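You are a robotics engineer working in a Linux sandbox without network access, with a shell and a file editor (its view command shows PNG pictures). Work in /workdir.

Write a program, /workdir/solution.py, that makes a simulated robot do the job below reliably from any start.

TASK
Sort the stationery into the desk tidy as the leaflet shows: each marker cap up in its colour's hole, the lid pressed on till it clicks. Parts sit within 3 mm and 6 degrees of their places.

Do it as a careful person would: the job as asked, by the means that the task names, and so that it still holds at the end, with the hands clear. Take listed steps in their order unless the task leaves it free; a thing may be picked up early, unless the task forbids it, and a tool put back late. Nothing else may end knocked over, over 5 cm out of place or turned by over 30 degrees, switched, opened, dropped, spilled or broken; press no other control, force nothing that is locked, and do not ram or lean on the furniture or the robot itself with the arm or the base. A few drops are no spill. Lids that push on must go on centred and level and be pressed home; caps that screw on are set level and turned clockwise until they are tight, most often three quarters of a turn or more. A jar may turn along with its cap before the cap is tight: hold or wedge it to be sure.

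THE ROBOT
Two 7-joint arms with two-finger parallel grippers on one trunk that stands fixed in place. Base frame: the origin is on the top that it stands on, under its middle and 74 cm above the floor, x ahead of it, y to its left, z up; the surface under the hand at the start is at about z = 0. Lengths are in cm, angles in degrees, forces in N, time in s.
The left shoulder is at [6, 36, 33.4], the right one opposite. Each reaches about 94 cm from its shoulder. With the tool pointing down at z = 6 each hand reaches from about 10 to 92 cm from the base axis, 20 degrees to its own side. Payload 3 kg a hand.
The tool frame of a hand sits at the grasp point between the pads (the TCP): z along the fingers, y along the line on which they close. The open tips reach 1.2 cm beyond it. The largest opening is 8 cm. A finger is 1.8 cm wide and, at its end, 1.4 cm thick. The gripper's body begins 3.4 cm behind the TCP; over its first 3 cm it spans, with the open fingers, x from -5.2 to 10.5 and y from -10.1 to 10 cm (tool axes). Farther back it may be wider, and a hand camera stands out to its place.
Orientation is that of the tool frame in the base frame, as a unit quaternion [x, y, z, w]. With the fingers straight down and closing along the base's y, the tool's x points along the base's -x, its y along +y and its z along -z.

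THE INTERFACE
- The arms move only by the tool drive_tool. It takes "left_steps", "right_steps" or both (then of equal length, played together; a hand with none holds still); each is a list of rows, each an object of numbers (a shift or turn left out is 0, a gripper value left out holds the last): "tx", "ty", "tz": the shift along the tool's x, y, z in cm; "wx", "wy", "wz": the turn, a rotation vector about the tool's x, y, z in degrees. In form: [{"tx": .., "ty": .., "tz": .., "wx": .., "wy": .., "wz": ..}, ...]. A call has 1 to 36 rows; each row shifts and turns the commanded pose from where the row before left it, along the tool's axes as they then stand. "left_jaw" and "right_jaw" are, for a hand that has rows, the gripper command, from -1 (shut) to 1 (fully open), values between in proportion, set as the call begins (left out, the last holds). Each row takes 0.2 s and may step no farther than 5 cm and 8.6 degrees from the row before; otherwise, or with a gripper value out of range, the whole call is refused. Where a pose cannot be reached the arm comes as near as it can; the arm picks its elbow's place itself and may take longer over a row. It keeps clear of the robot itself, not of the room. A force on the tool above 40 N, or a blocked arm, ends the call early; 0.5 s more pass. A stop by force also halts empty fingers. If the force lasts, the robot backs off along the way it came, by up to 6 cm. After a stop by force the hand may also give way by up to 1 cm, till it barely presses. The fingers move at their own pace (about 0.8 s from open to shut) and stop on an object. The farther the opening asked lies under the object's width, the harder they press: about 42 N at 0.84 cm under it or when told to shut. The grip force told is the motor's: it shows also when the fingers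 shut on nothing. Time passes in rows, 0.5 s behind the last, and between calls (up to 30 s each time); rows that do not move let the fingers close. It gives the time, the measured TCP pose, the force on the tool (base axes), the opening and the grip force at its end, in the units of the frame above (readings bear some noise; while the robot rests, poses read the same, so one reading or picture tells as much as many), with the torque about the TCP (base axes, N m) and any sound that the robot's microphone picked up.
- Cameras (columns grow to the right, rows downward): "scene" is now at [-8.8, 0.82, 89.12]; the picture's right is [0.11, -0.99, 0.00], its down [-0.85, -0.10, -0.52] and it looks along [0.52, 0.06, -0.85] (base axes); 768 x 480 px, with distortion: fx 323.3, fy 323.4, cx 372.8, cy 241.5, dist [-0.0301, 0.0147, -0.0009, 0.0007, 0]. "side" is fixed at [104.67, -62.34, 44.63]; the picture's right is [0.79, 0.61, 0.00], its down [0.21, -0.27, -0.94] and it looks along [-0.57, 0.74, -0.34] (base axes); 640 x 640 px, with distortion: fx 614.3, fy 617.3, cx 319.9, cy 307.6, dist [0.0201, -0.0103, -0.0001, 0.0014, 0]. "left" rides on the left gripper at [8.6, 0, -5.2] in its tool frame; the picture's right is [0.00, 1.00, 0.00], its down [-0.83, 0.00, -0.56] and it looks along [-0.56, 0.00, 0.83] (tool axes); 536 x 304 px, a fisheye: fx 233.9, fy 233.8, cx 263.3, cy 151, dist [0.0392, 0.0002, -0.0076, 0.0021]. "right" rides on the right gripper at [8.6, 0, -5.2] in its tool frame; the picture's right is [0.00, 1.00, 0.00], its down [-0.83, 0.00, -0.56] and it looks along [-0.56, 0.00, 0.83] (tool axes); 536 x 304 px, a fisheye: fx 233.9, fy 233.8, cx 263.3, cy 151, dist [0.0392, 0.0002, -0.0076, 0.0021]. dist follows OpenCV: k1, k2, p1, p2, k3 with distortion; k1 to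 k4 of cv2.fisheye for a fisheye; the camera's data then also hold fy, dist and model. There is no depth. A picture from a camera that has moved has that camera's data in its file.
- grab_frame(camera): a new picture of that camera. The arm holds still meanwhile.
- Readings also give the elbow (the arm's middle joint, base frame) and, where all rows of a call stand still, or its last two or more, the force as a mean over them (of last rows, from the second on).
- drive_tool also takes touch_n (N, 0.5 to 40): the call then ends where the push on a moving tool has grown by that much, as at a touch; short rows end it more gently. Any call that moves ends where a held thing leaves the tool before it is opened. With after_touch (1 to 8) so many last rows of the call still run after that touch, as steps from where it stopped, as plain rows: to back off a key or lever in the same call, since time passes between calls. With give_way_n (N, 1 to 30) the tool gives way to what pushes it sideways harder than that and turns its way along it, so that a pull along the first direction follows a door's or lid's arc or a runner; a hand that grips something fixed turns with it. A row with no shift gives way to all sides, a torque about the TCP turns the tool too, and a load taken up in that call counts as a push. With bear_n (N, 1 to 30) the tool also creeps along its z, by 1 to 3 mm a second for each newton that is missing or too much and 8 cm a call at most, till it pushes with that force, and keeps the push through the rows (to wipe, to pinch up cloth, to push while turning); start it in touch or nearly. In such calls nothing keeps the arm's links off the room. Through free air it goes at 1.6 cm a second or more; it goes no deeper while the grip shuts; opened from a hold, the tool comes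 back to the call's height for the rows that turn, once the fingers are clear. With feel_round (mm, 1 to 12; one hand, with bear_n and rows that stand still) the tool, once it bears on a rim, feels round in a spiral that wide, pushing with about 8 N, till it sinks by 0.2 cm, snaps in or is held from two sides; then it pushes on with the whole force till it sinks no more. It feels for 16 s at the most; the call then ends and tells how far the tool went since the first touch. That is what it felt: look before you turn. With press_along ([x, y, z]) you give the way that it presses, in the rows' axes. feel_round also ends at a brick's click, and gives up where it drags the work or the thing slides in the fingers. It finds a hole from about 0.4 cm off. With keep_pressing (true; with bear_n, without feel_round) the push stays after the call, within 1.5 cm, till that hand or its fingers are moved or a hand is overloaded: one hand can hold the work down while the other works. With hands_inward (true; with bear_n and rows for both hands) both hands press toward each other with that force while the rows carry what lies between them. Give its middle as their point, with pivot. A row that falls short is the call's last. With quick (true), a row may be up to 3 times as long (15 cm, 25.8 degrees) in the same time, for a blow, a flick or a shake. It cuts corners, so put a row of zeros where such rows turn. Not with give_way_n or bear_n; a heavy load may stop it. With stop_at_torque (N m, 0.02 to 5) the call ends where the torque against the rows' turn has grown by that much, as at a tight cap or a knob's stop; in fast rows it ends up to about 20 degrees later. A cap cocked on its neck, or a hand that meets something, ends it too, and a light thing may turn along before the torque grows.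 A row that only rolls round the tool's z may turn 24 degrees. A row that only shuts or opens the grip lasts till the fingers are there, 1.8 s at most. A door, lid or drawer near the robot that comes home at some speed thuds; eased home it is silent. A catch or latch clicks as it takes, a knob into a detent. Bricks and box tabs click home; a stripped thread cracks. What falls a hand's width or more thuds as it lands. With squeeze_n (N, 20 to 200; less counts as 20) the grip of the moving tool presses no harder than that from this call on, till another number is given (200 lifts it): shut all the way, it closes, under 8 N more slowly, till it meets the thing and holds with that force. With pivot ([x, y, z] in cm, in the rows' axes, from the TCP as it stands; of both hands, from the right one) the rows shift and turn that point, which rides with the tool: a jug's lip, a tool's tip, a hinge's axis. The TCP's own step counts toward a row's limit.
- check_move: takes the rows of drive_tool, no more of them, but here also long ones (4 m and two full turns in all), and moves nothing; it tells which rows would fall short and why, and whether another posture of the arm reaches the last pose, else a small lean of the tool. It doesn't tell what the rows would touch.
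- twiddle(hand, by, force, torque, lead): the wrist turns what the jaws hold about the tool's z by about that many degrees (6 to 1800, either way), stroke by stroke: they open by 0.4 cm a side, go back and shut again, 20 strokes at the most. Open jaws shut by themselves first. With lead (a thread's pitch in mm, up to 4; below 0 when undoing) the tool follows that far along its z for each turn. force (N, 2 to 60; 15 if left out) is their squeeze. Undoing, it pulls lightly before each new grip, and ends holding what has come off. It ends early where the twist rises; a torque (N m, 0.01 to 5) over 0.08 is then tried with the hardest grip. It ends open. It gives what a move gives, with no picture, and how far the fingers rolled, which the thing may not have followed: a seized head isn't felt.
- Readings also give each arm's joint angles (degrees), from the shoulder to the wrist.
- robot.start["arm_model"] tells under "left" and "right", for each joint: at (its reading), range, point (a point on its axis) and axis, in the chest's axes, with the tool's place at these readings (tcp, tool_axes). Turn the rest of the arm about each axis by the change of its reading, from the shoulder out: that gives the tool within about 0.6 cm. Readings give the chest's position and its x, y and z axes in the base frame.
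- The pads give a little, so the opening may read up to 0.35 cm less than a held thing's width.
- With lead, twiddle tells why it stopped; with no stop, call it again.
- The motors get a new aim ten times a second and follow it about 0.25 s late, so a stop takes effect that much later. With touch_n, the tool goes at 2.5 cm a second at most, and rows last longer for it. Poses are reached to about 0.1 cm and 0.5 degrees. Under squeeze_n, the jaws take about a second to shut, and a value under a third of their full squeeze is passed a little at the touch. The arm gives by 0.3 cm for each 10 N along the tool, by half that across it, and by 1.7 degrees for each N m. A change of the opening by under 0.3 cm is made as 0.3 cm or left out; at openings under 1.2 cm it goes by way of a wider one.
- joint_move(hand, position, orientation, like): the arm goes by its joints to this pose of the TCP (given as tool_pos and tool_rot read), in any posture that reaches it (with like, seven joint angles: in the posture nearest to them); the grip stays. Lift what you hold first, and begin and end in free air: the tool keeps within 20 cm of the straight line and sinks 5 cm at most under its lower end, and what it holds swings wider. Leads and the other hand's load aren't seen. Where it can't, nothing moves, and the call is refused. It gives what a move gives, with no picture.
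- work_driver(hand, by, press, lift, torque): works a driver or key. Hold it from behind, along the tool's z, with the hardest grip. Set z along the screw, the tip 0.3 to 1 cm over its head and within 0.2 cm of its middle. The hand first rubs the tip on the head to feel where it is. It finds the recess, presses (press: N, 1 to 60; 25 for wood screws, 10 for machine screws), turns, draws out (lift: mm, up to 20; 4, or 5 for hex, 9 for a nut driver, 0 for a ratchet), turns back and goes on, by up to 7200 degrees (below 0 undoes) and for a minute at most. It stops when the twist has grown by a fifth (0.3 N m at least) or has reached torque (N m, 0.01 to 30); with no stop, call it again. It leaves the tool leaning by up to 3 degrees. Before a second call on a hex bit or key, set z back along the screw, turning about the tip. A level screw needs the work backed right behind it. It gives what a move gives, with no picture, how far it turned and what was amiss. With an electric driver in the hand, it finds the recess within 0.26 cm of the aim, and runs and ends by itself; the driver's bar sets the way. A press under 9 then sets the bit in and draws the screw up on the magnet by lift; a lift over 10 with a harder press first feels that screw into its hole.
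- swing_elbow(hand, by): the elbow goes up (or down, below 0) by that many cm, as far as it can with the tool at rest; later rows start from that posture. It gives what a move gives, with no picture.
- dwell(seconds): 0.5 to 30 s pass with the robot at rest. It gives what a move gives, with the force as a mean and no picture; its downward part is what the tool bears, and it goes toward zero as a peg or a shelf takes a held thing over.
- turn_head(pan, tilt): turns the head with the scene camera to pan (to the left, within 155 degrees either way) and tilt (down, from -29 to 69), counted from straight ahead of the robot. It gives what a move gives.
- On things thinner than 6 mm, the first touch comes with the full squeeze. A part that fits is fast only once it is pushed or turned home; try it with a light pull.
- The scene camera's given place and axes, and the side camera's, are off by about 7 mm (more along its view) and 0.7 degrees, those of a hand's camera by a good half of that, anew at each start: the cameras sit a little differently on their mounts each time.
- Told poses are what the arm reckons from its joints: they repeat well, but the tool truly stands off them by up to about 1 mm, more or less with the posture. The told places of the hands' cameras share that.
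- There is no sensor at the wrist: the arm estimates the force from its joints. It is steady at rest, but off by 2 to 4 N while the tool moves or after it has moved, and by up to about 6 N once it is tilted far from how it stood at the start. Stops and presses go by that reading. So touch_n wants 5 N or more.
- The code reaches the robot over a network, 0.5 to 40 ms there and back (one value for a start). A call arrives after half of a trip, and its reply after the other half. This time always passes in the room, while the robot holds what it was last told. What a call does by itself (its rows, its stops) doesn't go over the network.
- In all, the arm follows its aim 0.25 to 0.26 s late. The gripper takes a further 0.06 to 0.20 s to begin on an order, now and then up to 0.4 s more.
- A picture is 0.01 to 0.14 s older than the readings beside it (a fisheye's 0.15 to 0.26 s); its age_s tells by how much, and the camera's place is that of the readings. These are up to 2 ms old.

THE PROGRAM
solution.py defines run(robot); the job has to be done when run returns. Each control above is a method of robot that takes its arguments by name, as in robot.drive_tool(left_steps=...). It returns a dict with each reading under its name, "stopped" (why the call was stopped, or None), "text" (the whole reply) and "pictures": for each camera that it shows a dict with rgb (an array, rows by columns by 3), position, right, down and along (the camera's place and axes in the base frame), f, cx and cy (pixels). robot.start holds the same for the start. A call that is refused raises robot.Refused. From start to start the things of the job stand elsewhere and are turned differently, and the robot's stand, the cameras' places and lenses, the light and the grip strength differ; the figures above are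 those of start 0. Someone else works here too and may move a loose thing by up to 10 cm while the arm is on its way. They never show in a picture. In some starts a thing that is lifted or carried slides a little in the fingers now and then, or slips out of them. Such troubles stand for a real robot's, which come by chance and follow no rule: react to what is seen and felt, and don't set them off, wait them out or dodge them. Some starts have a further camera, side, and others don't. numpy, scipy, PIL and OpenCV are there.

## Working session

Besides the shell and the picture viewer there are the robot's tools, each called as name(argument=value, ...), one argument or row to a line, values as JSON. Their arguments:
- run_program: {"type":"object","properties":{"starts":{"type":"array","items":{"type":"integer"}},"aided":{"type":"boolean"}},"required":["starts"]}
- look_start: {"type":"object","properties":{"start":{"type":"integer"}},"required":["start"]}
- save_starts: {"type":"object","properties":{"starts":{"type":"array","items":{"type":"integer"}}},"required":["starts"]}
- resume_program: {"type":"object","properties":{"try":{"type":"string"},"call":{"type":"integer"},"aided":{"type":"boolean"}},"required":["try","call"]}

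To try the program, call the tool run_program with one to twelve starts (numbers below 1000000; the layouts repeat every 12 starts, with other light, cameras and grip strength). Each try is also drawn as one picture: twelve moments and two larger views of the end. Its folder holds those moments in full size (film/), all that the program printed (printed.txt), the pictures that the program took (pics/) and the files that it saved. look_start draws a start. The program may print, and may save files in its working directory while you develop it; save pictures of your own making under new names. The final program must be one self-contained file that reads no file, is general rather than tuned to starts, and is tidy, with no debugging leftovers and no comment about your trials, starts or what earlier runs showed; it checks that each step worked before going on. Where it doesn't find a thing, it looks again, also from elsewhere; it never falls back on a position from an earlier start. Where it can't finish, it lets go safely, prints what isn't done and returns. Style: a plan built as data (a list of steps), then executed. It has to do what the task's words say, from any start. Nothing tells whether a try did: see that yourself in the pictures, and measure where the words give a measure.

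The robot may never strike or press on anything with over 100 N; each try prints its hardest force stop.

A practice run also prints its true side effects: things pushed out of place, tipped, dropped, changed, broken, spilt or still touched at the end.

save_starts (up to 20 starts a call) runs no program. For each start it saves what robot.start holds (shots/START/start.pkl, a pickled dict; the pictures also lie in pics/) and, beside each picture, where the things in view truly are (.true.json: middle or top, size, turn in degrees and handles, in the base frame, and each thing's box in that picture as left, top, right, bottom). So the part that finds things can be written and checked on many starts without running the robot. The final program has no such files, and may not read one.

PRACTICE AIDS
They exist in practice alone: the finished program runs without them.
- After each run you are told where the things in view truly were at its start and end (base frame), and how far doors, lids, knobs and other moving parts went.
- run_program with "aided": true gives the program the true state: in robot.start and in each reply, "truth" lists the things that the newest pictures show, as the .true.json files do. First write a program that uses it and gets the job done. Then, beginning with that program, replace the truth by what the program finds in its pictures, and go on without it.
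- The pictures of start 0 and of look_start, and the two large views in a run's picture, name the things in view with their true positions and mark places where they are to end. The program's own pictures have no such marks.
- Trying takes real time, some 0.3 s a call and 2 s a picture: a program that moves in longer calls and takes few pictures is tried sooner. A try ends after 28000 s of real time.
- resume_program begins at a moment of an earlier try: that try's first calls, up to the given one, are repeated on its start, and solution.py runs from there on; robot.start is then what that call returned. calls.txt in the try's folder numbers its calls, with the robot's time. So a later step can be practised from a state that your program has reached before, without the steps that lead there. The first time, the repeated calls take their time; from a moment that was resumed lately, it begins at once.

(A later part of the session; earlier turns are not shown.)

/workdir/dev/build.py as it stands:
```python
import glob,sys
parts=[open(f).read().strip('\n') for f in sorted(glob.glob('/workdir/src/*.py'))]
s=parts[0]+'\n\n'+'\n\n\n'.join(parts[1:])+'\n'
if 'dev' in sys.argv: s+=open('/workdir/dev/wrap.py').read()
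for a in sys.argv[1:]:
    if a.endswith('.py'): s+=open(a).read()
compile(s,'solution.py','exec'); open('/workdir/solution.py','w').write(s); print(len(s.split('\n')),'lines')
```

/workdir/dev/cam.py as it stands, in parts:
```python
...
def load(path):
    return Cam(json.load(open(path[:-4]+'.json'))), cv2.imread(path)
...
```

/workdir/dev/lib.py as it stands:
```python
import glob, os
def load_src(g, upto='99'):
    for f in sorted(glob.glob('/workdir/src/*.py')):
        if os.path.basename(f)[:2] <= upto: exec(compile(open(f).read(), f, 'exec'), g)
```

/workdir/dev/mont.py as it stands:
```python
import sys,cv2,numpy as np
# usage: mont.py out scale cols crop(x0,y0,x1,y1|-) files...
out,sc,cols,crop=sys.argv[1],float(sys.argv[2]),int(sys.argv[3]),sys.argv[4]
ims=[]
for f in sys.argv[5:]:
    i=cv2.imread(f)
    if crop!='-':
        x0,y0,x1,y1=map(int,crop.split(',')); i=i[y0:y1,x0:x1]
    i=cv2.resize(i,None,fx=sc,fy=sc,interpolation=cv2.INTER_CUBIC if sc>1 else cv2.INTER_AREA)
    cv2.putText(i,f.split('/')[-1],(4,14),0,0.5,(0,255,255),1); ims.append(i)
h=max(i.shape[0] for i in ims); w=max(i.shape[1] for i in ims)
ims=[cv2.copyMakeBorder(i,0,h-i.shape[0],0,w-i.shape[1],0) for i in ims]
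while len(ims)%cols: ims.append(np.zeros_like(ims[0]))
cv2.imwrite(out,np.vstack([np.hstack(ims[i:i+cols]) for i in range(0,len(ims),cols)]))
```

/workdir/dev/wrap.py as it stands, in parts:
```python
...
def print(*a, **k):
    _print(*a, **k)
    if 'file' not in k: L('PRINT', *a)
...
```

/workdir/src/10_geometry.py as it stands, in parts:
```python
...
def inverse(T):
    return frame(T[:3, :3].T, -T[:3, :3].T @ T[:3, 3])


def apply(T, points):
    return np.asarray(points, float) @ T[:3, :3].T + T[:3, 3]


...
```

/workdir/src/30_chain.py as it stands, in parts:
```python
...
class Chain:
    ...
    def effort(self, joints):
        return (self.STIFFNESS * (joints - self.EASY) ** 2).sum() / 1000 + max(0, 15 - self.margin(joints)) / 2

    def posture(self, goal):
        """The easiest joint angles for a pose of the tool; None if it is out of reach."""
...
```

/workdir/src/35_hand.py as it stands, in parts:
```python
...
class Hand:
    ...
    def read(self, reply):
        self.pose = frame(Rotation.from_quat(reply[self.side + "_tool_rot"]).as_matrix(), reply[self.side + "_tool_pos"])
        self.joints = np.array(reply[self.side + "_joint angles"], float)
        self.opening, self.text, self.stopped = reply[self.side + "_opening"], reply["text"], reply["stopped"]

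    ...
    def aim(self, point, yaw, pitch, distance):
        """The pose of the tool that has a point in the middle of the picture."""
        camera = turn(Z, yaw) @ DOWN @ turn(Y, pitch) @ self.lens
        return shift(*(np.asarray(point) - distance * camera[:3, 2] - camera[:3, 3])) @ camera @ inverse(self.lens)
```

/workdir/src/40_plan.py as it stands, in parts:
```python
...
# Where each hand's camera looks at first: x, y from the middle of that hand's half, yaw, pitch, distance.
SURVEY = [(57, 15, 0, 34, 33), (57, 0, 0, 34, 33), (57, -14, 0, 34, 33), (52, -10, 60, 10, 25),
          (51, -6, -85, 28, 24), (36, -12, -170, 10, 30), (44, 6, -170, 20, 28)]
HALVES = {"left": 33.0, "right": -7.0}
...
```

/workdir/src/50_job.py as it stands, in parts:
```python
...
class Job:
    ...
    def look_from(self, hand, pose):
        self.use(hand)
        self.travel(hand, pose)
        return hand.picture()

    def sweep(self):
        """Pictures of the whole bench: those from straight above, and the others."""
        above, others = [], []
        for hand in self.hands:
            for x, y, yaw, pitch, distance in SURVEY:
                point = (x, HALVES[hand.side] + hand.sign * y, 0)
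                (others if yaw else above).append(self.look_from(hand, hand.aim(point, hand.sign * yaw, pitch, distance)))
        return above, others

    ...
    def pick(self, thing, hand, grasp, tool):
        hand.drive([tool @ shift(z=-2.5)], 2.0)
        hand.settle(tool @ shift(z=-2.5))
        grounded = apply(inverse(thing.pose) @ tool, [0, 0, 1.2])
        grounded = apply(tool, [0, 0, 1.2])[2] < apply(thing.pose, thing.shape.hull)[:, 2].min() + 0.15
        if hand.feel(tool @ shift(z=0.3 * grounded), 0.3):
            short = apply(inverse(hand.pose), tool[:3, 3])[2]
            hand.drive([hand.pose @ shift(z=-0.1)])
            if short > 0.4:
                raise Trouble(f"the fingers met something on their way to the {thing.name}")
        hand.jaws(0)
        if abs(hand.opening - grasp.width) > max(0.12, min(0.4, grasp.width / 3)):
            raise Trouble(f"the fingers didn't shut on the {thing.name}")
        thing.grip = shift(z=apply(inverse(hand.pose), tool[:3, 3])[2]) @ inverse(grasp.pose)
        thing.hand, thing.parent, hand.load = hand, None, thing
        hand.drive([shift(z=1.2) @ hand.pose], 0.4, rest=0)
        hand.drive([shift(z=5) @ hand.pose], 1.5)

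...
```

```bash
cd /workdir && wc -l src/*; cat runs/010_start132/log.txt | head -30; cat > dev/fake.py <<'EOF'
import sys,pickle,glob,time
sys.path.insert(0,'/workdir/dev')
from lib import load_src
load_src(globals())
np.set_printoptions(precision=2,suppress=True,linewidth=200)
class R:
    start=pickle.load(open('/workdir/shots/0/start.pkl','rb'))
EOF
cat > dev/t4.py <<'EOF'
exec(open('/workdir/dev/fake.py').read())
j=Job(R())
for h in j.hands:
    for x,y,yaw,pitch,d in SURVEY:
        P=h.aim((x,HALVES[h.side]+h.sign*y,0),h.sign*yaw,pitch,d); q=h.chain.posture(P); print(h.side,P[:3,3],q if q is None else (q.round(),h.chain.effort(q).round(1)))
EOF
python3 dev/t4.py
```

```text
   13 src/00_head.py
  100 src/10_geometry.py
  216 src/20_shapes.py
  389 src/25_vision.py
   71 src/30_chain.py
   75 src/35_hand.py
   58 src/40_plan.py
  340 src/50_job.py
 1262 total
   0    0.0    route right [ 57. -45.  32.] via z 35.8 [ -7.  -6.  -3. 122.  -0.  64. -10.]
   3    5.2    route left [61.12 47.87 23.83] via z 28.9 [ -7.  27.  -4.  85.  -4. 101. -10.]
   7    9.8    route left [61.12 32.87 23.83] via z 23.9 [ 3. 28.  0. 92.  1. 95.  2.]
  11   13.2    route left [61.12 18.87 23.83] via z 23.8 [11. 32.  4. 86.  6. 96. 14.]
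  15   16.9    route left [50.79 20.65 16.15] via z 23.8 [ 12.  -4.   5. 138.  13.  49.  67.]
  19   22.9    route left [51.1  24.41 15.18] via z 16.2 [ 17.   9.   4. 134. -32.  55. -41.]
  23   31.0    route left [40.6  21.94 20.71] via z 20.7 [  20.  -21.    3.  165.   -9.   29. -139.]
  27   36.7    route left [44.5  39.22 19.27] via z 20.8 [  -0.  -21.   -8.  169.  -17.   12. -162.]
  31   40.5    route left [57. 51. 32.] via z 32.0 [-12.  -2.  -5. 123.  -0.  59. -16.]
  35   52.1    route right [ 61.09 -22.    23.87] via z 32.0 [  9.  27.   3.  81.   6. 105.  12.]
  39   57.4    route right [61.09 -7.   23.87] via z 23.9 [19. 40.  7. 73.  9. 99. 24.]
  43   60.9 Traceback (most recent call last):
  File "solution.py", line 1340, in run
    try: Job(_Robot(robot)).run()
         ~~~~~~~~~~~~~~~~~~~~~~^^
  File "solution.py", line 1260, in run
    self.survey()
    ~~~~~~~~~~~^^
  File "solution.py", line 1305, in g
    r = f(s, *a, **k)
  File "solution.py", line 1018, in survey
    above, others = self.sweep()
                    ~~~~~~~~~~^^
  File "solution.py", line 1013, in sweep
    (others if yaw else above).append(self.look_from(hand, hand.aim(point, hand.sign * yaw, pitch, distance)))
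                                      ~~~~~~~~~~~~~~^^^^^^^^^^^^^^^^^^^^^^^^^^^^^^^^^^^^^^^^^^^^^^^^^^^^^^^^^
  File "solution.py", line 1004, in look_from
    self.travel(hand, pose)
    ~~~~~~~~~~~^^^^^^^^^^^^
  File "solution.py", line 981, in travel
left [61.12 47.9  23.83] (array([ -7.,  29.,  -4.,  89.,  -4.,  95., -10.]), np.float64(0.4))
left [61.12 32.9  23.83] (array([ 3., 28.,  0., 92.,  1., 95.,  2.]), np.float64(0.4))
left [61.12 18.9  23.83] (array([11., 32.,  4., 86.,  6., 96., 14.]), np.float64(0.6))
left [50.76 20.67 16.16] (array([ 12.,   5.,   5., 140.,  15.,  38.,  65.]), np.float64(1.3))
left [51.13 24.41 15.19] (array([ 17.,  10.,   4., 134., -32.,  54., -40.]), np.float64(0.8))
left [40.61 21.91 20.72] (array([  20.,  -21.,    3.,  165.,   -9.,   29., -139.]), np.float64(4.8))
left [44.51 39.19 19.28] (array([  -1.,  -18.,   -8.,  170.,  -20.,    8., -160.]), np.float64(8.1))
right [ 61.05 -22.04  23.84] (array([ 9., 30.,  3., 88.,  5., 95., 11.]), np.float64(0.5))
right [61.05 -7.04 23.84] (array([19., 40.,  7., 73.,  9., 99., 24.]), np.float64(1.0))
right [61.05  6.96 23.84] None
right [50.62  5.33 16.14] (array([ 31.,  23.,  11., 116.,   9.,  40.,  94.]), np.float64(1.8))
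right [51.25  1.51 15.19] (array([ 39.,  32.,   7.,  99., -22.,  73., -28.]), np.float64(1.0))
right [40.7   4.21 20.69] (array([  36.,    6.,   14.,  133.,  -17.,   38., -106.]), np.float64(1.5))
right [ 44.6  -13.07  19.27] (array([  20.,   -7.,   10.,  154.,  -35.,   21., -108.]), np.float64(2.2))
```

```bash
cd /workdir && python3 - <<'EOF'
p='src/40_plan.py'; s=open(p).read()
a=s.index('SURVEY = '); b=s.index('HALVES')
s=s[:a]+'''SURVEY = [(57, 15, 0, 30, 34), (57, 0, 0, 30, 34), (57, -13, 0, 24, 34), (52, -10, 60, 10, 26),
          (51, -6, -85, 28, 25), (36, -12, -170, 0, 30), (46, 6, -170, 0, 28)]
'''+s[b:]
open(p,'w').write(s)
p='src/50_job.py'; s=open(p).read()
s=s.replace('''                point = (x, HALVES[hand.side] + hand.sign * y, 0)
                (others if yaw else above).append(self.look_from(hand, hand.aim(point, hand.sign * yaw, pitch, distance)))
''','''                pose = hand.aim((x, HALVES[hand.side] + hand.sign * y, 0), hand.sign * yaw, pitch, distance)
                if hand.chain.posture(pose) is not None:
                    (others if yaw else above).append(self.look_from(hand, pose))
''')
s=s.replace('''        grounded = apply(inverse(thing.pose) @ tool, [0, 0, 1.2])
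''','')
open(p,'w').write(s)
EOF
python3 dev/t4.py; python3 dev/build.py dev
```

```text
left [59.38 47.9  25.06] (array([ -8.,  23.,  -3.,  97.,  -4.,  90., -10.]), np.float64(0.2))
left [59.38 32.9  25.06] (array([  3.,  21.,   0., 100.,   1.,  89.,   2.]), np.float64(0.2))
left [56.74 19.9  25.17] (array([ 12.,  16.,   4., 107.,   5.,  80.,  14.]), np.float64(0.3))
left [50.56 20.31 17.07] (array([ 12.,   4.,   5., 141.,  15.,  39.,  65.]), np.float64(1.3))
left [51.12 24.52 16.18] (array([ 17.,   9.,   5., 134., -32.,  55., -41.]), np.float64(0.8))
left [44.08 22.52 19.59] (array([  16.,  -11.,    4.,  154.,    1.,   37., -151.]), np.float64(1.5))
left [52.97 40.33 17.93] (array([  -4.,    1.,   -1.,  142.,    0.,   36., -175.]), np.float64(1.4))
right [ 59.3  -22.04  25.06] (array([10., 23.,  3., 96.,  5., 90., 12.]), np.float64(0.4))
right [59.3  -7.04 25.06] (array([19., 32.,  7., 83.,  9., 92., 24.]), np.float64(0.8))
right [56.67  5.96 25.17] (array([28., 37., 10., 76.,  8., 87., 35.]), np.float64(1.1))
right [50.41  5.69 17.05] (array([ 31.,  22.,  11., 116.,   9.,  41.,  95.]), np.float64(1.8))
right [51.24  1.4  16.18] (array([ 38.,  31.,   8.,  99., -22.,  74., -29.]), np.float64(1.0))
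right [44.17  3.6  19.55] (array([  33.,   11.,   13.,  126.,   -4.,   43., -121.]), np.float64(1.2))
right [ 53.06 -14.21  17.9 ] (array([  17.,    8.,    8.,  133.,   -2.,   39., -144.]), np.float64(1.1))
1343 lines
```

run_program(
  starts=[132,135],
  aided=true,
)

```text
start 132: the program ran to its end; ended at 586 s after 332 calls; force stops 0; side effects: none; picture: runs/011_start132/film.png
truly, at the start (base frame, cm): bamboo base middle [41.5, 11.8, 1.8], turned 90.0 degrees; mesh pot middle [32.1, -22.6, 5.4], turned 175.0 degrees; marker grid middle [49.5, -13.7, 3.1], turned 170.0 degrees; red flipchart marker middle [57.8, -6.9, 1.7], turned 96.0 degrees; black flipchart marker middle [57.7, -0.7, 1.7], turned -94.0 degrees; green flipchart marker middle [57.6, 5.1, 1.7], turned 83.0 degrees; blue flipchart marker middle [57.6, 10.8, 1.7], turned 94.0 degrees; frosted case middle [41.0, 36.8, 3.2], turned -178.0 degrees; divider middle [43.0, -26.7, 3.4], turned 90.0 degrees; memo block middle [58.5, 18.8, 1.8], turned 81.0 degrees; divider middle [43.0, -22.7, 3.4], turned 90.0 degrees; memo block middle [59.5, 28.3, 1.8], turned 104.0 degrees; big pink clip middle [60.0, -16.2, 1.4], turned 160.0 degrees; big green clip middle [59.5, 39.8, 1.4], turned 25.0 degrees; frosted lid middle [41.0, 50.0, 2.3], turned 180.0 degrees; stationery board middle [47.5, 12.8, 0.5], turned 90.0 degrees
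truly, at the end (base frame, cm): bamboo base middle [41.5, 11.8, 1.8], turned 90.0 degrees; mesh pot middle [41.6, 0.0, 6.4], turned -180.0 degrees; marker grid middle [41.6, 0.0, 10.9], turned 90.0 degrees; red flipchart marker middle [57.8, -6.9, 1.7], turned 96.0 degrees; black flipchart marker middle [57.7, -0.7, 1.8], turned -94.0 degrees; green flipchart marker middle [43.4, 1.7, 9.1], turned 113.0 degrees; blue flipchart marker middle [39.9, 1.7, 9.1], turned -157.0 degrees; frosted case middle [41.0, 36.8, 3.2], turned -178.0 degrees; divider middle [43.0, -26.7, 3.4], turned 90.0 degrees; memo block middle [58.5, 18.8, 1.8], turned 81.0 degrees; divider middle [43.0, -22.7, 3.4], turned 90.0 degrees; memo block middle [59.5, 28.3, 1.8], turned 104.0 degrees; big pink clip middle [60.0, -16.2, 1.4], turned 160.0 degrees; big green clip middle [59.5, 39.8, 1.4], turned 25.0 degrees; frosted lid middle [41.0, 50.0, 2.3], turned -180.0 degrees; slotted block middle [43.0, -24.7, 1.7], turned 90.0 degrees
blue marker: stopped in row 4 (right hand): the arm was blocked; the commanded pose is now the measured one
blue marker: stopped in row 4 (right hand): the arm was blocked; the commanded pose is now the measured one
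blue marker: the blue marker isn't where it was seen
Not done: blue marker, red marker, black marker, case, first divider, second divider, first memo block, second memo block, pink clip, green clip, lid

start 135: the program ran to its end; ended at 405 s after 224 calls; force stops 0; side effects: none; picture: runs/011_start135/film.png
truly, at the start (base frame, cm): bamboo base middle [46.5, 11.8, 1.8], turned 90.0 degrees; mesh pot middle [34.9, -19.2, 5.4], turned 107.0 degrees; marker grid middle [54.5, -13.7, 3.1], turned 170.0 degrees; red flipchart marker middle [62.8, -6.9, 1.7], turned 96.0 degrees; black flipchart marker middle [62.7, -0.7, 1.7], turned -94.0 degrees; green flipchart marker middle [62.6, 5.1, 1.7], turned 83.0 degrees; blue flipchart marker middle [62.6, 10.8, 1.7], turned 94.0 degrees; frosted case middle [46.0, 36.8, 3.2], turned -178.0 degrees; divider middle [48.0, -26.7, 3.4], turned 90.0 degrees; memo block middle [63.5, 18.8, 1.8], turned 81.0 degrees; divider middle [48.0, -22.7, 3.4], turned 90.0 degrees; memo block middle [64.5, 28.3, 1.8], turned 104.0 degrees; big pink clip middle [65.0, -16.2, 1.4], turned 160.0 degrees; big green clip middle [64.5, 39.8, 1.4], turned 25.0 degrees; frosted lid middle [46.0, 50.0, 2.3], turned 180.0 degrees; stationery board middle [52.5, 12.8, 0.5], turned 90.0 degrees
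truly, at the end (base frame, cm): bamboo base middle [46.5, 11.8, 1.8], turned 90.0 degrees; mesh pot middle [46.4, -0.1, 6.4], turned 90.0 degrees; marker grid middle [46.4, -0.1, 10.9], turned 90.0 degrees; red flipchart marker middle [62.8, -6.9, 1.7], turned 96.0 degrees; black flipchart marker middle [62.7, -0.7, 1.7], turned -94.0 degrees; green flipchart marker middle [48.2, 1.6, 9.1], turned 113.0 degrees; blue flipchart marker middle [44.7, 1.6, 9.1], turned -180.0 degrees; frosted case middle [46.0, 36.8, 3.2], turned -178.0 degrees; divider middle [48.0, -26.7, 3.4], turned 90.0 degrees; memo block middle [63.5, 18.8, 1.8], turned 81.0 degrees; divider middle [48.0, -22.7, 3.4], turned 90.0 degrees; memo block middle [64.5, 28.3, 1.8], turned 104.0 degrees; big pink clip middle [65.0, -16.2, 1.4], turned 160.0 degrees; big green clip middle [64.5, 39.8, 1.4], turned 25.0 degrees; frosted lid middle [46.0, 50.0, 2.3], turned -180.0 degrees; slotted block middle [48.0, -24.7, 1.7], turned 90.0 degrees
blue marker: stopped in row 2 (right hand): the arm was blocked (upper arm on something outside); the commanded pose is now the measured one
blue marker: stopped in row 4 (right hand): the arm was blocked (forearm on something outside); the commanded pose is now the measured one
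blue marker: stopped in row 6 (right hand): the arm was blocked; the commanded pose is now the measured one
Not done: blue marker, red marker, black marker, case, first divider, second divider, first memo block, second memo block, pink clip, green clip, lid
```

```bash
cd /workdir && cut -c1-230 runs/011_start135/log.txt | sed -n '17,175p'
```

```text
  63   92.0   search base True [46.24 11.67  0.9 ] y90.0 l0.0 [(1.25, 0.69), (0.97, 0.51), (0.89, 0.44), (0.85, 0.42)] TRUE d[-0.26 -0.13  0.  ] dy0.0 tilt0
  63   92.0   search case True [45.79 36.35  0.9 ] y1.5 l0.0 [(1.36, 0.76), (0.91, 0.45), (0.98, 0.55), (0.96, 0.54)] TRUE d[-0.21 -0.45  0.  ] dy-0.5 tilt0
  63   92.0   search lid True [45.87 49.52  0.9 ] y-0.6 l0.0 [(1.55, 0.93), (1.03, 0.6), (0.93, 0.52), (0.73, 0.33)] TRUE d[-0.13 -0.48  0.  ] dy-0.6 tilt0
  63   92.0   search grid True [ 54.31 -13.92   0.9 ] y170.2 l0.0 [(1.26, 0.75), (0.59, 0.19), (0.59, 0.19), (0.58, 0.18)] TRUE d[-0.19 -0.22 -0.02] dy0.2 tilt0
  63   92.0   search red marker True [69.4  -6.39  1.75] y96.0 l90.0 [(1.27, 0.74), (0.74, 0.36), (1.02, 0.64), (0.71, 0.33)] TRUE d[-0.12 -0.19  0.05] dy-0.0 tilt90
  63   92.0   search green marker True [69.14  4.15  1.75] y83.1 l90.0 [(1.24, 0.71), (0.91, 0.52), (0.71, 0.33), (0.77, 0.4)] TRUE d[-0.16 -0.14  0.05] dy0.1 tilt90
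  63   92.0   search blue marker True [69.04 10.58  1.75] y90.9 l90.0 [(1.16, 0.64), (0.76, 0.4), (0.87, 0.5), (0.93, 0.6)] TRUE d[-0.31 -0.33  0.05] dy-3.1 tilt90
  63   92.0   search base True [46.47 11.65  0.85] y90.1 l0.1 [(1.61, 0.95), (1.53, 0.95), (1.1, 0.63), (0.98, 0.53)] TRUE d[-0.03 -0.15 -0.05] dy0.1 tilt0
  63   92.0   search case True [46.02 36.77  0.96] y1.9 l0.7 [(1.59, 0.92), (1.52, 0.92), (1.07, 0.61), (1.01, 0.58)] TRUE d[-0.01 -0.04  0.06] dy-0.1 tilt0
  63   92.0   search lid True [45.95 50.    0.91] y-0.0 l0.4 [(1.67, 0.98), (1.6, 0.98), (1.16, 0.74), (0.93, 0.51)] TRUE d[-0.04  0.01  0.01] dy-0.0 tilt0
  63   92.0   search pot True [ 34.79 -19.47   0.98] y17.5 l1.3 [(1.53, 0.97), (0.98, 0.64), (0.94, 0.64), (0.7, 0.39)] TRUE d[-0.04 -0.2   0.08] dy0.5 tilt0
  63   92.0   search grid True [ 54.49 -13.88   0.95] y170.1 l0.7 [(1.53, 0.91), (1.46, 0.91), (0.69, 0.25), (0.68, 0.25)] TRUE d[-0.01 -0.2   0.02] dy0.1 tilt0
  63   92.0   search first memo block True [63.51 18.68  0.89] y81.0 l0.0 [(1.63, 0.96), (1.57, 0.93), (0.97, 0.58), (1.02, 0.65)] TRUE d[ 0.01 -0.12 -0.06] dy0.0 tilt0
  63   92.0   search second memo block True [64.53 28.22  0.88] y104.0 l0.4 [(1.57, 0.93), (0.97, 0.58)] TRUE d[ 0.02 -0.08 -0.07] dy-0.0 tilt0
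  63   92.0   search black marker True [55.97 -0.38  1.76] y-94.0 l89.8 [(1.44, 0.89), (1.14, 0.71), (1.13, 0.74)] TRUE d[ 0.01 -0.15  0.07] dy0.0 tilt90
  63   92.0   search blue marker True [69.34 11.14  1.75] y93.9 l89.9 [(1.5, 0.87), (1.43, 0.87), (1.09, 0.69), (1.15, 0.77)] TRUE d[ 0.   -0.12  0.05] dy-0.1 tilt90
  63   92.0   search red marker True [69.54 -6.41  1.74] y95.8 l89.9 [(1.54, 0.88), (1.47, 0.88), (1.14, 0.73), (1.15, 0.78)] TRUE d[ 0.03 -0.19  0.05] dy-0.2 tilt90
  63   92.0   search green marker True [69.33  4.13  1.73] y82.9 l89.8 [(1.53, 0.87), (1.46, 0.87), (1.06, 0.65), (1.15, 0.77)] TRUE d[ 0.03 -0.14  0.06] dy-0.1 tilt90
  63   92.0   search pink clip True [ 64.85 -16.38   0.96] y158.5 l1.9 [(1.32, 0.84)] TRUE d[-0.14 -0.18  0.06] dy-1.5 tilt5
  63   92.0   search green clip True [64.61 39.84  0.81] y24.5 l1.0 [(1.28, 0.81), (0.9, 0.55), (0.71, 0.41), (0.78, 0.49)] TRUE d[ 0.11  0.03 -0.09] dy-0.5 tilt5
  63   92.0   search first divider True [ 47.88 -27.39   1.58] y89.4 l10.4 [(1.53, 0.85), (1.34, 0.74), (0.98, 0.41), (1.07, 0.51)] TRUE d[-0.03 -0.34  0.1 ] dy-0.6 tilt0
  63   92.0   search second divider True [ 48.   -22.98   1.2 ] y90.4 l2.3 [(1.34, 0.74), (0.98, 0.41), (1.08, 0.54), (0.97, 0.43)] TRUE d[-0.01 -0.2  -0.25] dy0.4 tilt0
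  63   92.0   search holder False None [(0.83, 0.39), (0.83, 0.4)] 
  63   92.0   search leaflet True [31.79  9.64  0.63] y-1.3 l30.6 [(1.32, 0.87), (0.98, 0.65), (0.58, 0.3), (0.83, 0.55)] 
  63   92.0 mount left [ 0.22  0.08 -0.06 -0.22  0.33 -0.49]
  63   92.0 mount right [ 0.    0.09  0.18 -0.13  0.12  0.07]
  63   92.0 ===== pot
  63   92.0  choose pot left 3 [ 50.  34.  13. 110. -12.  37.  -2.]
  63   92.0    route right [ 57. -45.  32.] via z 32.0 [ -7.  -4.  -3. 125.  -0.  59. -10.]
  67  133.4    route left [ 34.82 -19.44  15.91] via z 32.0 [ 47.  14.  17. 102.  -4.  64.  -7.]
  71  142.3   look left offset [-0.05  0.03  0.06 -0.04 -0.09  0.  ] base [ 0.74  1.   60.  ]
  71  142.3   search pot True [ 34.87 -19.41   1.02] y17.3 l0.1 [(1.38, 0.79), (1.3, 0.78), (0.83, 0.49), (0.84, 0.53)] TRUE d[-0.03 -0.21  0.12] dy0.3 tilt0
  71  142.3  approach [ 34.87 -19.44   0.91] y17.4 l0.0 TRUE d[-0.03 -0.24  0.01] dy0.4 tilt0
  78  152.5    feel False short [-0.03  0.01 -0.  ]
  79  155.1    jaws 0 7.59 [ 34.9  -19.34   8.93]
  81  157.9    route left [46.49 -0.14 15.67] via z 15.7 [ 30.  14.  12. 129.  -5.  37. -45.]
  85  162.8   look left offset [-0.01  0.06 -0.02 -0.03 -0.03  0.02] base [ 0.99  0.91 40.  ]
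  85  162.8   line_up grip [ 0.05  0.04 -0.13  0.1   0.01 -0.38] [ 0.95  1.   69.  ] TRUE d[ 0.07 -0.1   0.14] dy0.2 tilt0 | parent [ 0.99  0.9  40.  ] TRUE d[-0.04 -0.15 -0.03] dy0.2 tilt0
  91  169.1   look left offset [-0.02  0.    0.05 -0.02 -0.    0.02] base [ 0.91  0.82 52.  ]
  91  169.1   line_up grip [ 0.03  0.07 -0.09  0.25  0.44 -0.01] [ 0.99  1.   68.  ] TRUE d[ 0.01 -0.04  0.16] dy-0.1 tilt0 | parent [ 0.91  0.82 52.  ] TRUE d[-0.04 -0.15 -0.03] dy0.2 tilt0
  93  173.4    stop stopped in row 12 (left hand): the force on the tool changed [] [46.5, -0.21, 9.93] [-0.3, 1.4, 0.5]
  93  173.4    feel True short [ 0.05 -0.07  0.35]
  93  173.4   lower True height 0.00 [ 0.05 -0.07  0.1 ]
  94  175.2    jaws 8 8.01 [46.5  -0.21  9.92]
  97  178.0   look left offset [-0.    0.03 -0.05  0.    0.   -0.01] base [ 1.    0.99 34.  ]
  97  178.0  inspect pot True [0.19 0.3 ] [-0.01  0.01  0.19  0.3   0.   -0.03] [  0.82   0.63 155.  ] TRUE d[-0.01 -0.16  0.17] dy0.2 tilt0
  97  178.0 ===== grid
  97  178.0  choose grid right 3 [ 18.  28.   6. 129.  -7.  23. -51.]
  97  178.0    route left [57. 51. 32.] via z 32.0 [-12.  -2.  -5. 123.  -0.  59. -16.]
 101  187.3    route right [ 54.5  -13.91  11.86] via z 32.0 [ 17.  -2.   7. 122.   0.  59. -56.]
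 105  194.4   look right offset [-0.01 -0.03  0.03  0.05 -0.01 -0.03] base [ 0.93  1.   76.  ]
 105  194.4   search grid True [ 54.5  -13.82   0.93] y169.9 l0.4 [(1.47, 0.9), (1.39, 0.9), (0.59, 0.19), (0.58, 0.19)] TRUE d[ 0.   -0.11  0.01] dy-0.1 tilt0
 105  194.4  approach [ 54.51 -13.8    0.9 ] y170.0 l0.0 TRUE d[ 0.   -0.1  -0.02] dy-0.0 tilt0
 112  204.8    feel False short [-0.01 -0.06  0.02]
 113  207.9    jaws 0 0.96 [ 54.49 -13.84   4.91]
 115  210.8    route right [46.49 -0.18 20.03] via z 20.0 [ 30.   9.  11. 128.  -2.  43.  43.]
 119  216.7   look right offset [-0.01  0.04 -0.04  0.06 -0.05 -0.2 ] base [  0.9    0.99 269.  ]
 119  216.7   line_up grip [-0.04  0.03 -0.02  0.16  0.05  0.09] [  0.96   0.39 124.  ] TRUE d[ 0.04 -0.03  0.06] dy-0.3 tilt0 | parent [ 0.93  0.71 71.  ] TRUE d[-0.02 -0.14  0.16] dy0.4 tilt0
 125  223.1   look right offset [-0.02  0.09 -0.05  0.16 -0.14 -0.18] base [  0.82   1.   261.  ]
 125  223.1   line_up grip [-0.    0.02  0.02  0.11  0.1   0.11] [  0.95   0.39 125.  ] TRUE d[ 0.04 -0.05  0.02] dy0.5 tilt1 | parent [ 0.99  1.   69.  ] TRUE d[-0.02 -0.14  0.15] dy0.3 tilt0
 131  231.3    feel False short [ 0.07 -0.05  0.  ]
 132  233.7    feel False short [0.06 0.09 0.22]
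 132  233.7   lower True height 0.00 [ 0.06  0.09 -0.03]
 133  236.2    jaws 2.5 2.55 [46.51 -0.08 12.73]
 136  239.1   look right offset [-0.06  0.02  0.01 -0.01  0.04 -0.18] base [  0.84   1.   271.  ]
 136  239.1  inspect grid True [0.11 0.58] [ 0.01 -0.03 -0.1   0.23  0.53 -0.01] [  0.97   0.87 206.  ] TRUE d[ 0.02 -0.13  0.02] dy0.3 tilt0
 136  239.1 ===== green marker
 136  239.1  choose green marker left 0 [ 26.  39.   4. 113.  -5.  28.  27.]
 136  239.1    route right [ 57. -45.  32.] via z 32.0 [ -7.  -4.  -3. 125.  -0.  59. -10.]
 140  250.9    route left [58.08  5.53  9.16] via z 32.0 [ 23.  10.   8. 107.  -2.  63.  24.]
 144  259.2   look left offset [-0.   -0.04  0.13  0.02 -0.03 -0.13] base [ 0.96  0.83 27.  ]
 144  259.2   search green marker True [69.4   4.19  1.62] y82.9 l89.3 [(1.37, 0.89), (1.3, 0.89), (1.08, 0.68), (1.0, 0.73)] TRUE d[ 0.1  -0.08 -0.01] dy-0.1 tilt90
 144  259.2  approach [69.37  4.19  1.75] y82.8 l90.0 TRUE d[ 0.07 -0.07  0.05] dy-0.2 tilt90
 151  269.4    feel False short [-0.05  0.02 -0.02]
 152  272.4    jaws 0 1.62 [58.03  5.64  2.26]
 154  275.0    route left [48.67  1.84 27.68] via z 30.2 [  7.  41.  16.  86.  51. 122.  47.]
 158  283.4   look left offset [0. 0. 0. 0. 0. 0.] base [0. 0. 0.]
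 158  283.4   line_up grip [ 0.    0.   -0.02  0.    0.    0.  ] [0. 0. 0.] TRUE d[ 0.08 -0.04  0.03] dy-0.4 tilt0 | parent [0. 0. 0.] TRUE d[ 0.02 -0.13  0.02] dy0.3 tilt0
 164  289.6   look left offset [0. 0. 0. 0. 0. 0.] base [0. 0. 0.]
 164  289.6   line_up grip [ 0.    0.   -0.02  0.    0.    0.  ] [0. 0. 0.] TRUE d[ 0.06 -0.01  0.11] dy-0.4 tilt0 | parent [0. 0. 0.] TRUE d[ 0.02 -0.13  0.02] dy0.3 tilt0
 170  301.0    feel False short [-0.14 -0.06  0.06]
 171  303.3    stop stopped in row 8 (left hand): the force on the tool changed  [] [48.7, 1.79, 13.7] [-1.2, 3.1, 0.9]
 171  303.3    feel True short [ 0.03 -0.05  0.27]
 171  303.3   lower True height 0.00 [ 0.03 -0.05  0.02]
 172  305.2    jaws 2.3 2.31 [48.71  1.79 13.7 ]
 175  308.1   look left offset [ 0.04  0.17  0.01  0.15 -0.21 -0.27] base [ 0.79  1.   37.  ]
 175  308.1  inspect green marker True [0.15 0.47] [-0.05  0.02 -0.13 -0.04 -0.25 -0.61] [ 0.96  0.45 24.  ] TRUE d[ 0.11 -0.02 -0.14] dy-0.8 tilt0
 175  308.1 ===== blue marker
 175  308.1  choose blue marker right 0 [37. 51.  5. 89. -7. 40. 42.]
 175  308.1    route left [57. 51. 32.] via z 32.0 [-12.  -2.  -5. 123.  -0.  59. -16.]
 179  319.4    route right [58.01 10.36  9.15] via z 32.0 [35. 28.  9. 82. -4. 71. 40.]
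 183  328.3   look right offset [-0.06 -0.02  0.05  0.06  0.05 -0.11] base [ 0.96  0.98 56.  ]
 183  328.3   search blue marker True [69.32 11.18  1.65] y94.1 l89.1 [(1.39, 0.9), (1.31, 0.9), (1.05, 0.65), (1.03, 0.74)] TRUE d[-0.02 -0.1   0.05] dy0.1 tilt90
 183  328.3  approach [69.33 11.19  1.75] y94.2 l90.0 TRUE d[-0.   -0.1   0.05] dy0.2 tilt90
 186  334.1    stop stopped in row 12 (right hand): the force on the tool change [] [58.02, 10.45, 2.13] [-1.9, 0.7, 2.3]
 186  334.1    feel True short [0.02 0.03 0.22]
 188  338.0    jaws 0 1.62 [58.   10.46  2.2 ]
 190  340.6    route right [44.72  2.06 27.69] via z 32.7 [ 62.  48.  -2.  68. -51. 141. -46.]
 194  350.6   look right offset [0. 0. 0. 0. 0. 0.] base [0. 0. 0.]
 194  350.6   line_up grip [ 0.    0.   -0.01  0.    0.    0.  ] [0. 0. 0.] TRUE d[0.03 0.1  0.02] dy0.2 tilt0 | parent [0. 0. 0.] TRUE d[ 0.12 -0.03  0.02] dy0.3 tilt0
 200  356.8   look right offset [0. 0. 0. 0. 0. 0.] base [0. 0. 0.]
 200  356.8   line_up grip [ 0.    0.   -0.01  0.    0.    0.  ] [0. 0. 0.] TRUE d[0.04 0.03 0.04] dy0.2 tilt0 | parent [0. 0. 0.] TRUE d[ 0.12 -0.03  0.02] dy0.3 tilt0
 203  364.8    feel False short [-0.04 -0.04  0.06]
 204  367.0    stop stopped in row 8 (right hand): the force on the tool changed [] [44.7, 2.04, 13.67] [-0.8, 1.9, 3.6]
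 204  367.0    feel True short [-0.02 -0.02  0.23]
 204  367.0   lower True height 0.00 [-0.02 -0.02 -0.02]
 205  368.9    jaws 2.3 2.31 [44.7   2.04 13.67]
 207  371.2    stop stopped in row 2 (right hand): the arm was blocked (upper ar [] [44.83, 5.33, 13.84] [-1.7, 1.0, -0.5]
 207  371.2 PRINT blue marker: stopped in row 2 (right hand): the arm was blocked (upper arm on something outside); the commanded pose is now the measured one
 208  373.1    jaws 3.51 3.51 [44.84  5.38 13.88]
 209  374.9  choose blue marker right 1 [ 65.  54.  -0.  86. -55. 115. -32.]
 210  379.2    route right [41.83  8.47 13.62] via z 20.7 [ 72.  54.  -3.  75. -55. 124. -41.]
 213  382.8    stop stopped in row 4 (right hand): the arm was blocked (forearm  [] [42.15, 8.5, 17.6] [-1.6, 1.9, 2.8]
 213  382.8 PRINT blue marker: stopped in row 4 (right hand): the arm was blocked (forearm on something outside); the commanded pose is now the measured one
 214  384.7    jaws 4.41 4.41 [42.04  8.46 17.62]
 215  386.4  choose blue marker right 1 [ 65.  54.  -0.  86. -55. 115. -32.]
 216  390.0    route right [41.83  8.47 13.62] via z 24.7 [ 71.  50.  -1.  77. -57. 126. -43.]
 219  393.2    stop stopped in row 6 (right hand): the arm was blocked; the comm [] [41.96, 8.44, 18.04] [-0.3, 1.2, 2.7]
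 219  393.2 PRINT blue marker: stopped in row 6 (right hand): the arm was blocked; the commanded pose is now the measured one
 220  395.2    jaws 4.41 4.41 [41.97  8.44 18.05]
 221  396.9    route right [ 57. -45.  32.] via z 32.0 [ -7.  -4.  -3. 125.  -0.  59. -10.]
 224  404.6 PRINT Not done: blue marker, red marker, black marker, case, first divider, second divider, first memo block, second memo block, pink clip, green clip, lid
 224  404.6 cpu 65.882441699
```

View /workdir/runs/011_start135/film.png

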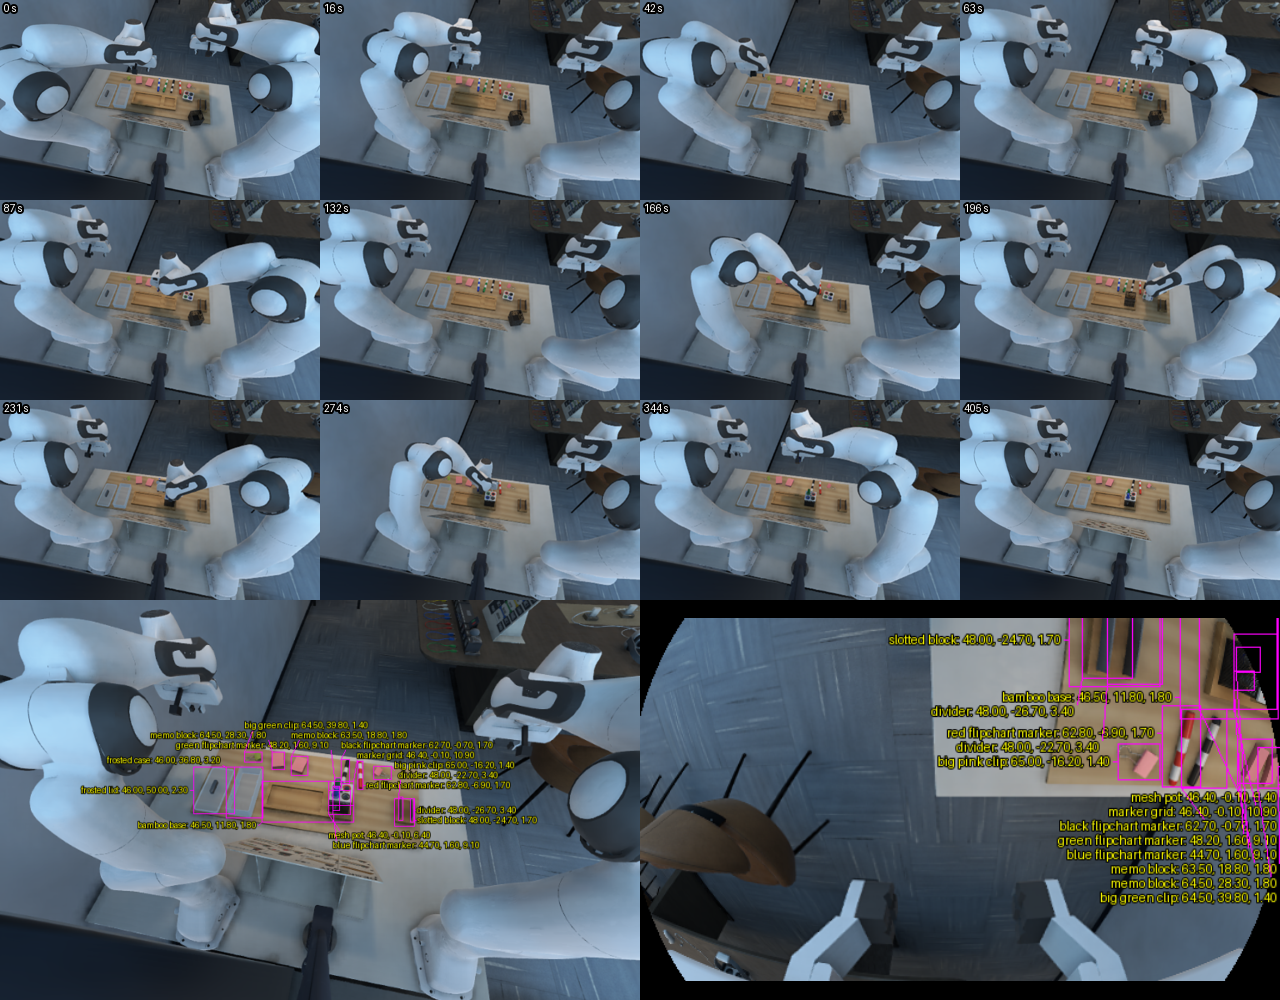

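```bash
cd /workdir/runs/011_start135 && ls *.jpg | tr '\n' ' '; python3 ../../dev/mont.py /tmp/m.png 0.66 3 - o071* o085* o091* o097* o119* o125* o136* o144* o158* o164* o175* o183*; grep -n "blocked" -B3 -A3 ../011_start132/log.txt | cut -c1-200 | head -30
```

```text
o071_prepot.jpg o085_hoverpot.jpg o091_hoverpot.jpg o097_donepot.jpg o105_pregrid.jpg o119_hovergrid.jpg o125_hovergrid.jpg o136_donegrid.jpg o144_pregreenmarker.jpg o158_hovergreenmarker.jpg o164_hovergreenmarker.jpg o175_donegreenmarker.jpg o183_prebluemarker.jpg o194_hoverbluemarker.jpg o200_hoverbluemarker.jpg 121- 184  342.0    feel True short [-0.01  0.08  0.45]
122- 184  342.0   lower True height 0.00 [-0.01  0.08  0.2 ]
123- 185  343.9    jaws 2.3 2.28 [39.54  2.12 14.01]
124: 186  345.5    stop stopped in row 4 (right hand): the arm was blocked; the comm [] [38.57, 4.32, 13.99] [-3.6, -2.9, 0.6]
125: 186  345.5 PRINT blue marker: stopped in row 4 (right hand): the arm was blocked; the commanded pose is now the measured one
126- 187  347.6    jaws 3.4799999999999995 3.49 [38.58  4.31 13.99]
127- 188  349.3  choose blue marker right 0 [ 66.  51.   3.  91. -52. 118. -27.]
128- 189  353.9    route right [36.95  8.56 13.99] via z 21.0 [ 73.  52.   1.  79. -51. 127. -36.]
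129: 192  357.1    stop stopped in row 4 (right hand): the arm was blocked; the comm [] [36.89, 8.62, 16.86] [-2.9, -2.6, 0.6]
130: 192  357.1 PRINT blue marker: stopped in row 4 (right hand): the arm was blocked; the commanded pose is now the measured one
131- 193  359.0    jaws 4.38 4.38 [36.89  8.62 16.86]
132- 194  360.7  choose blue marker right 0 [ 66.  51.   3.  91. -52. 118. -27.]
133- 195  363.8    route right [36.95  8.56 13.99] via z 23.9 [ 73.  48.   1.  80. -52. 129. -38.]
```

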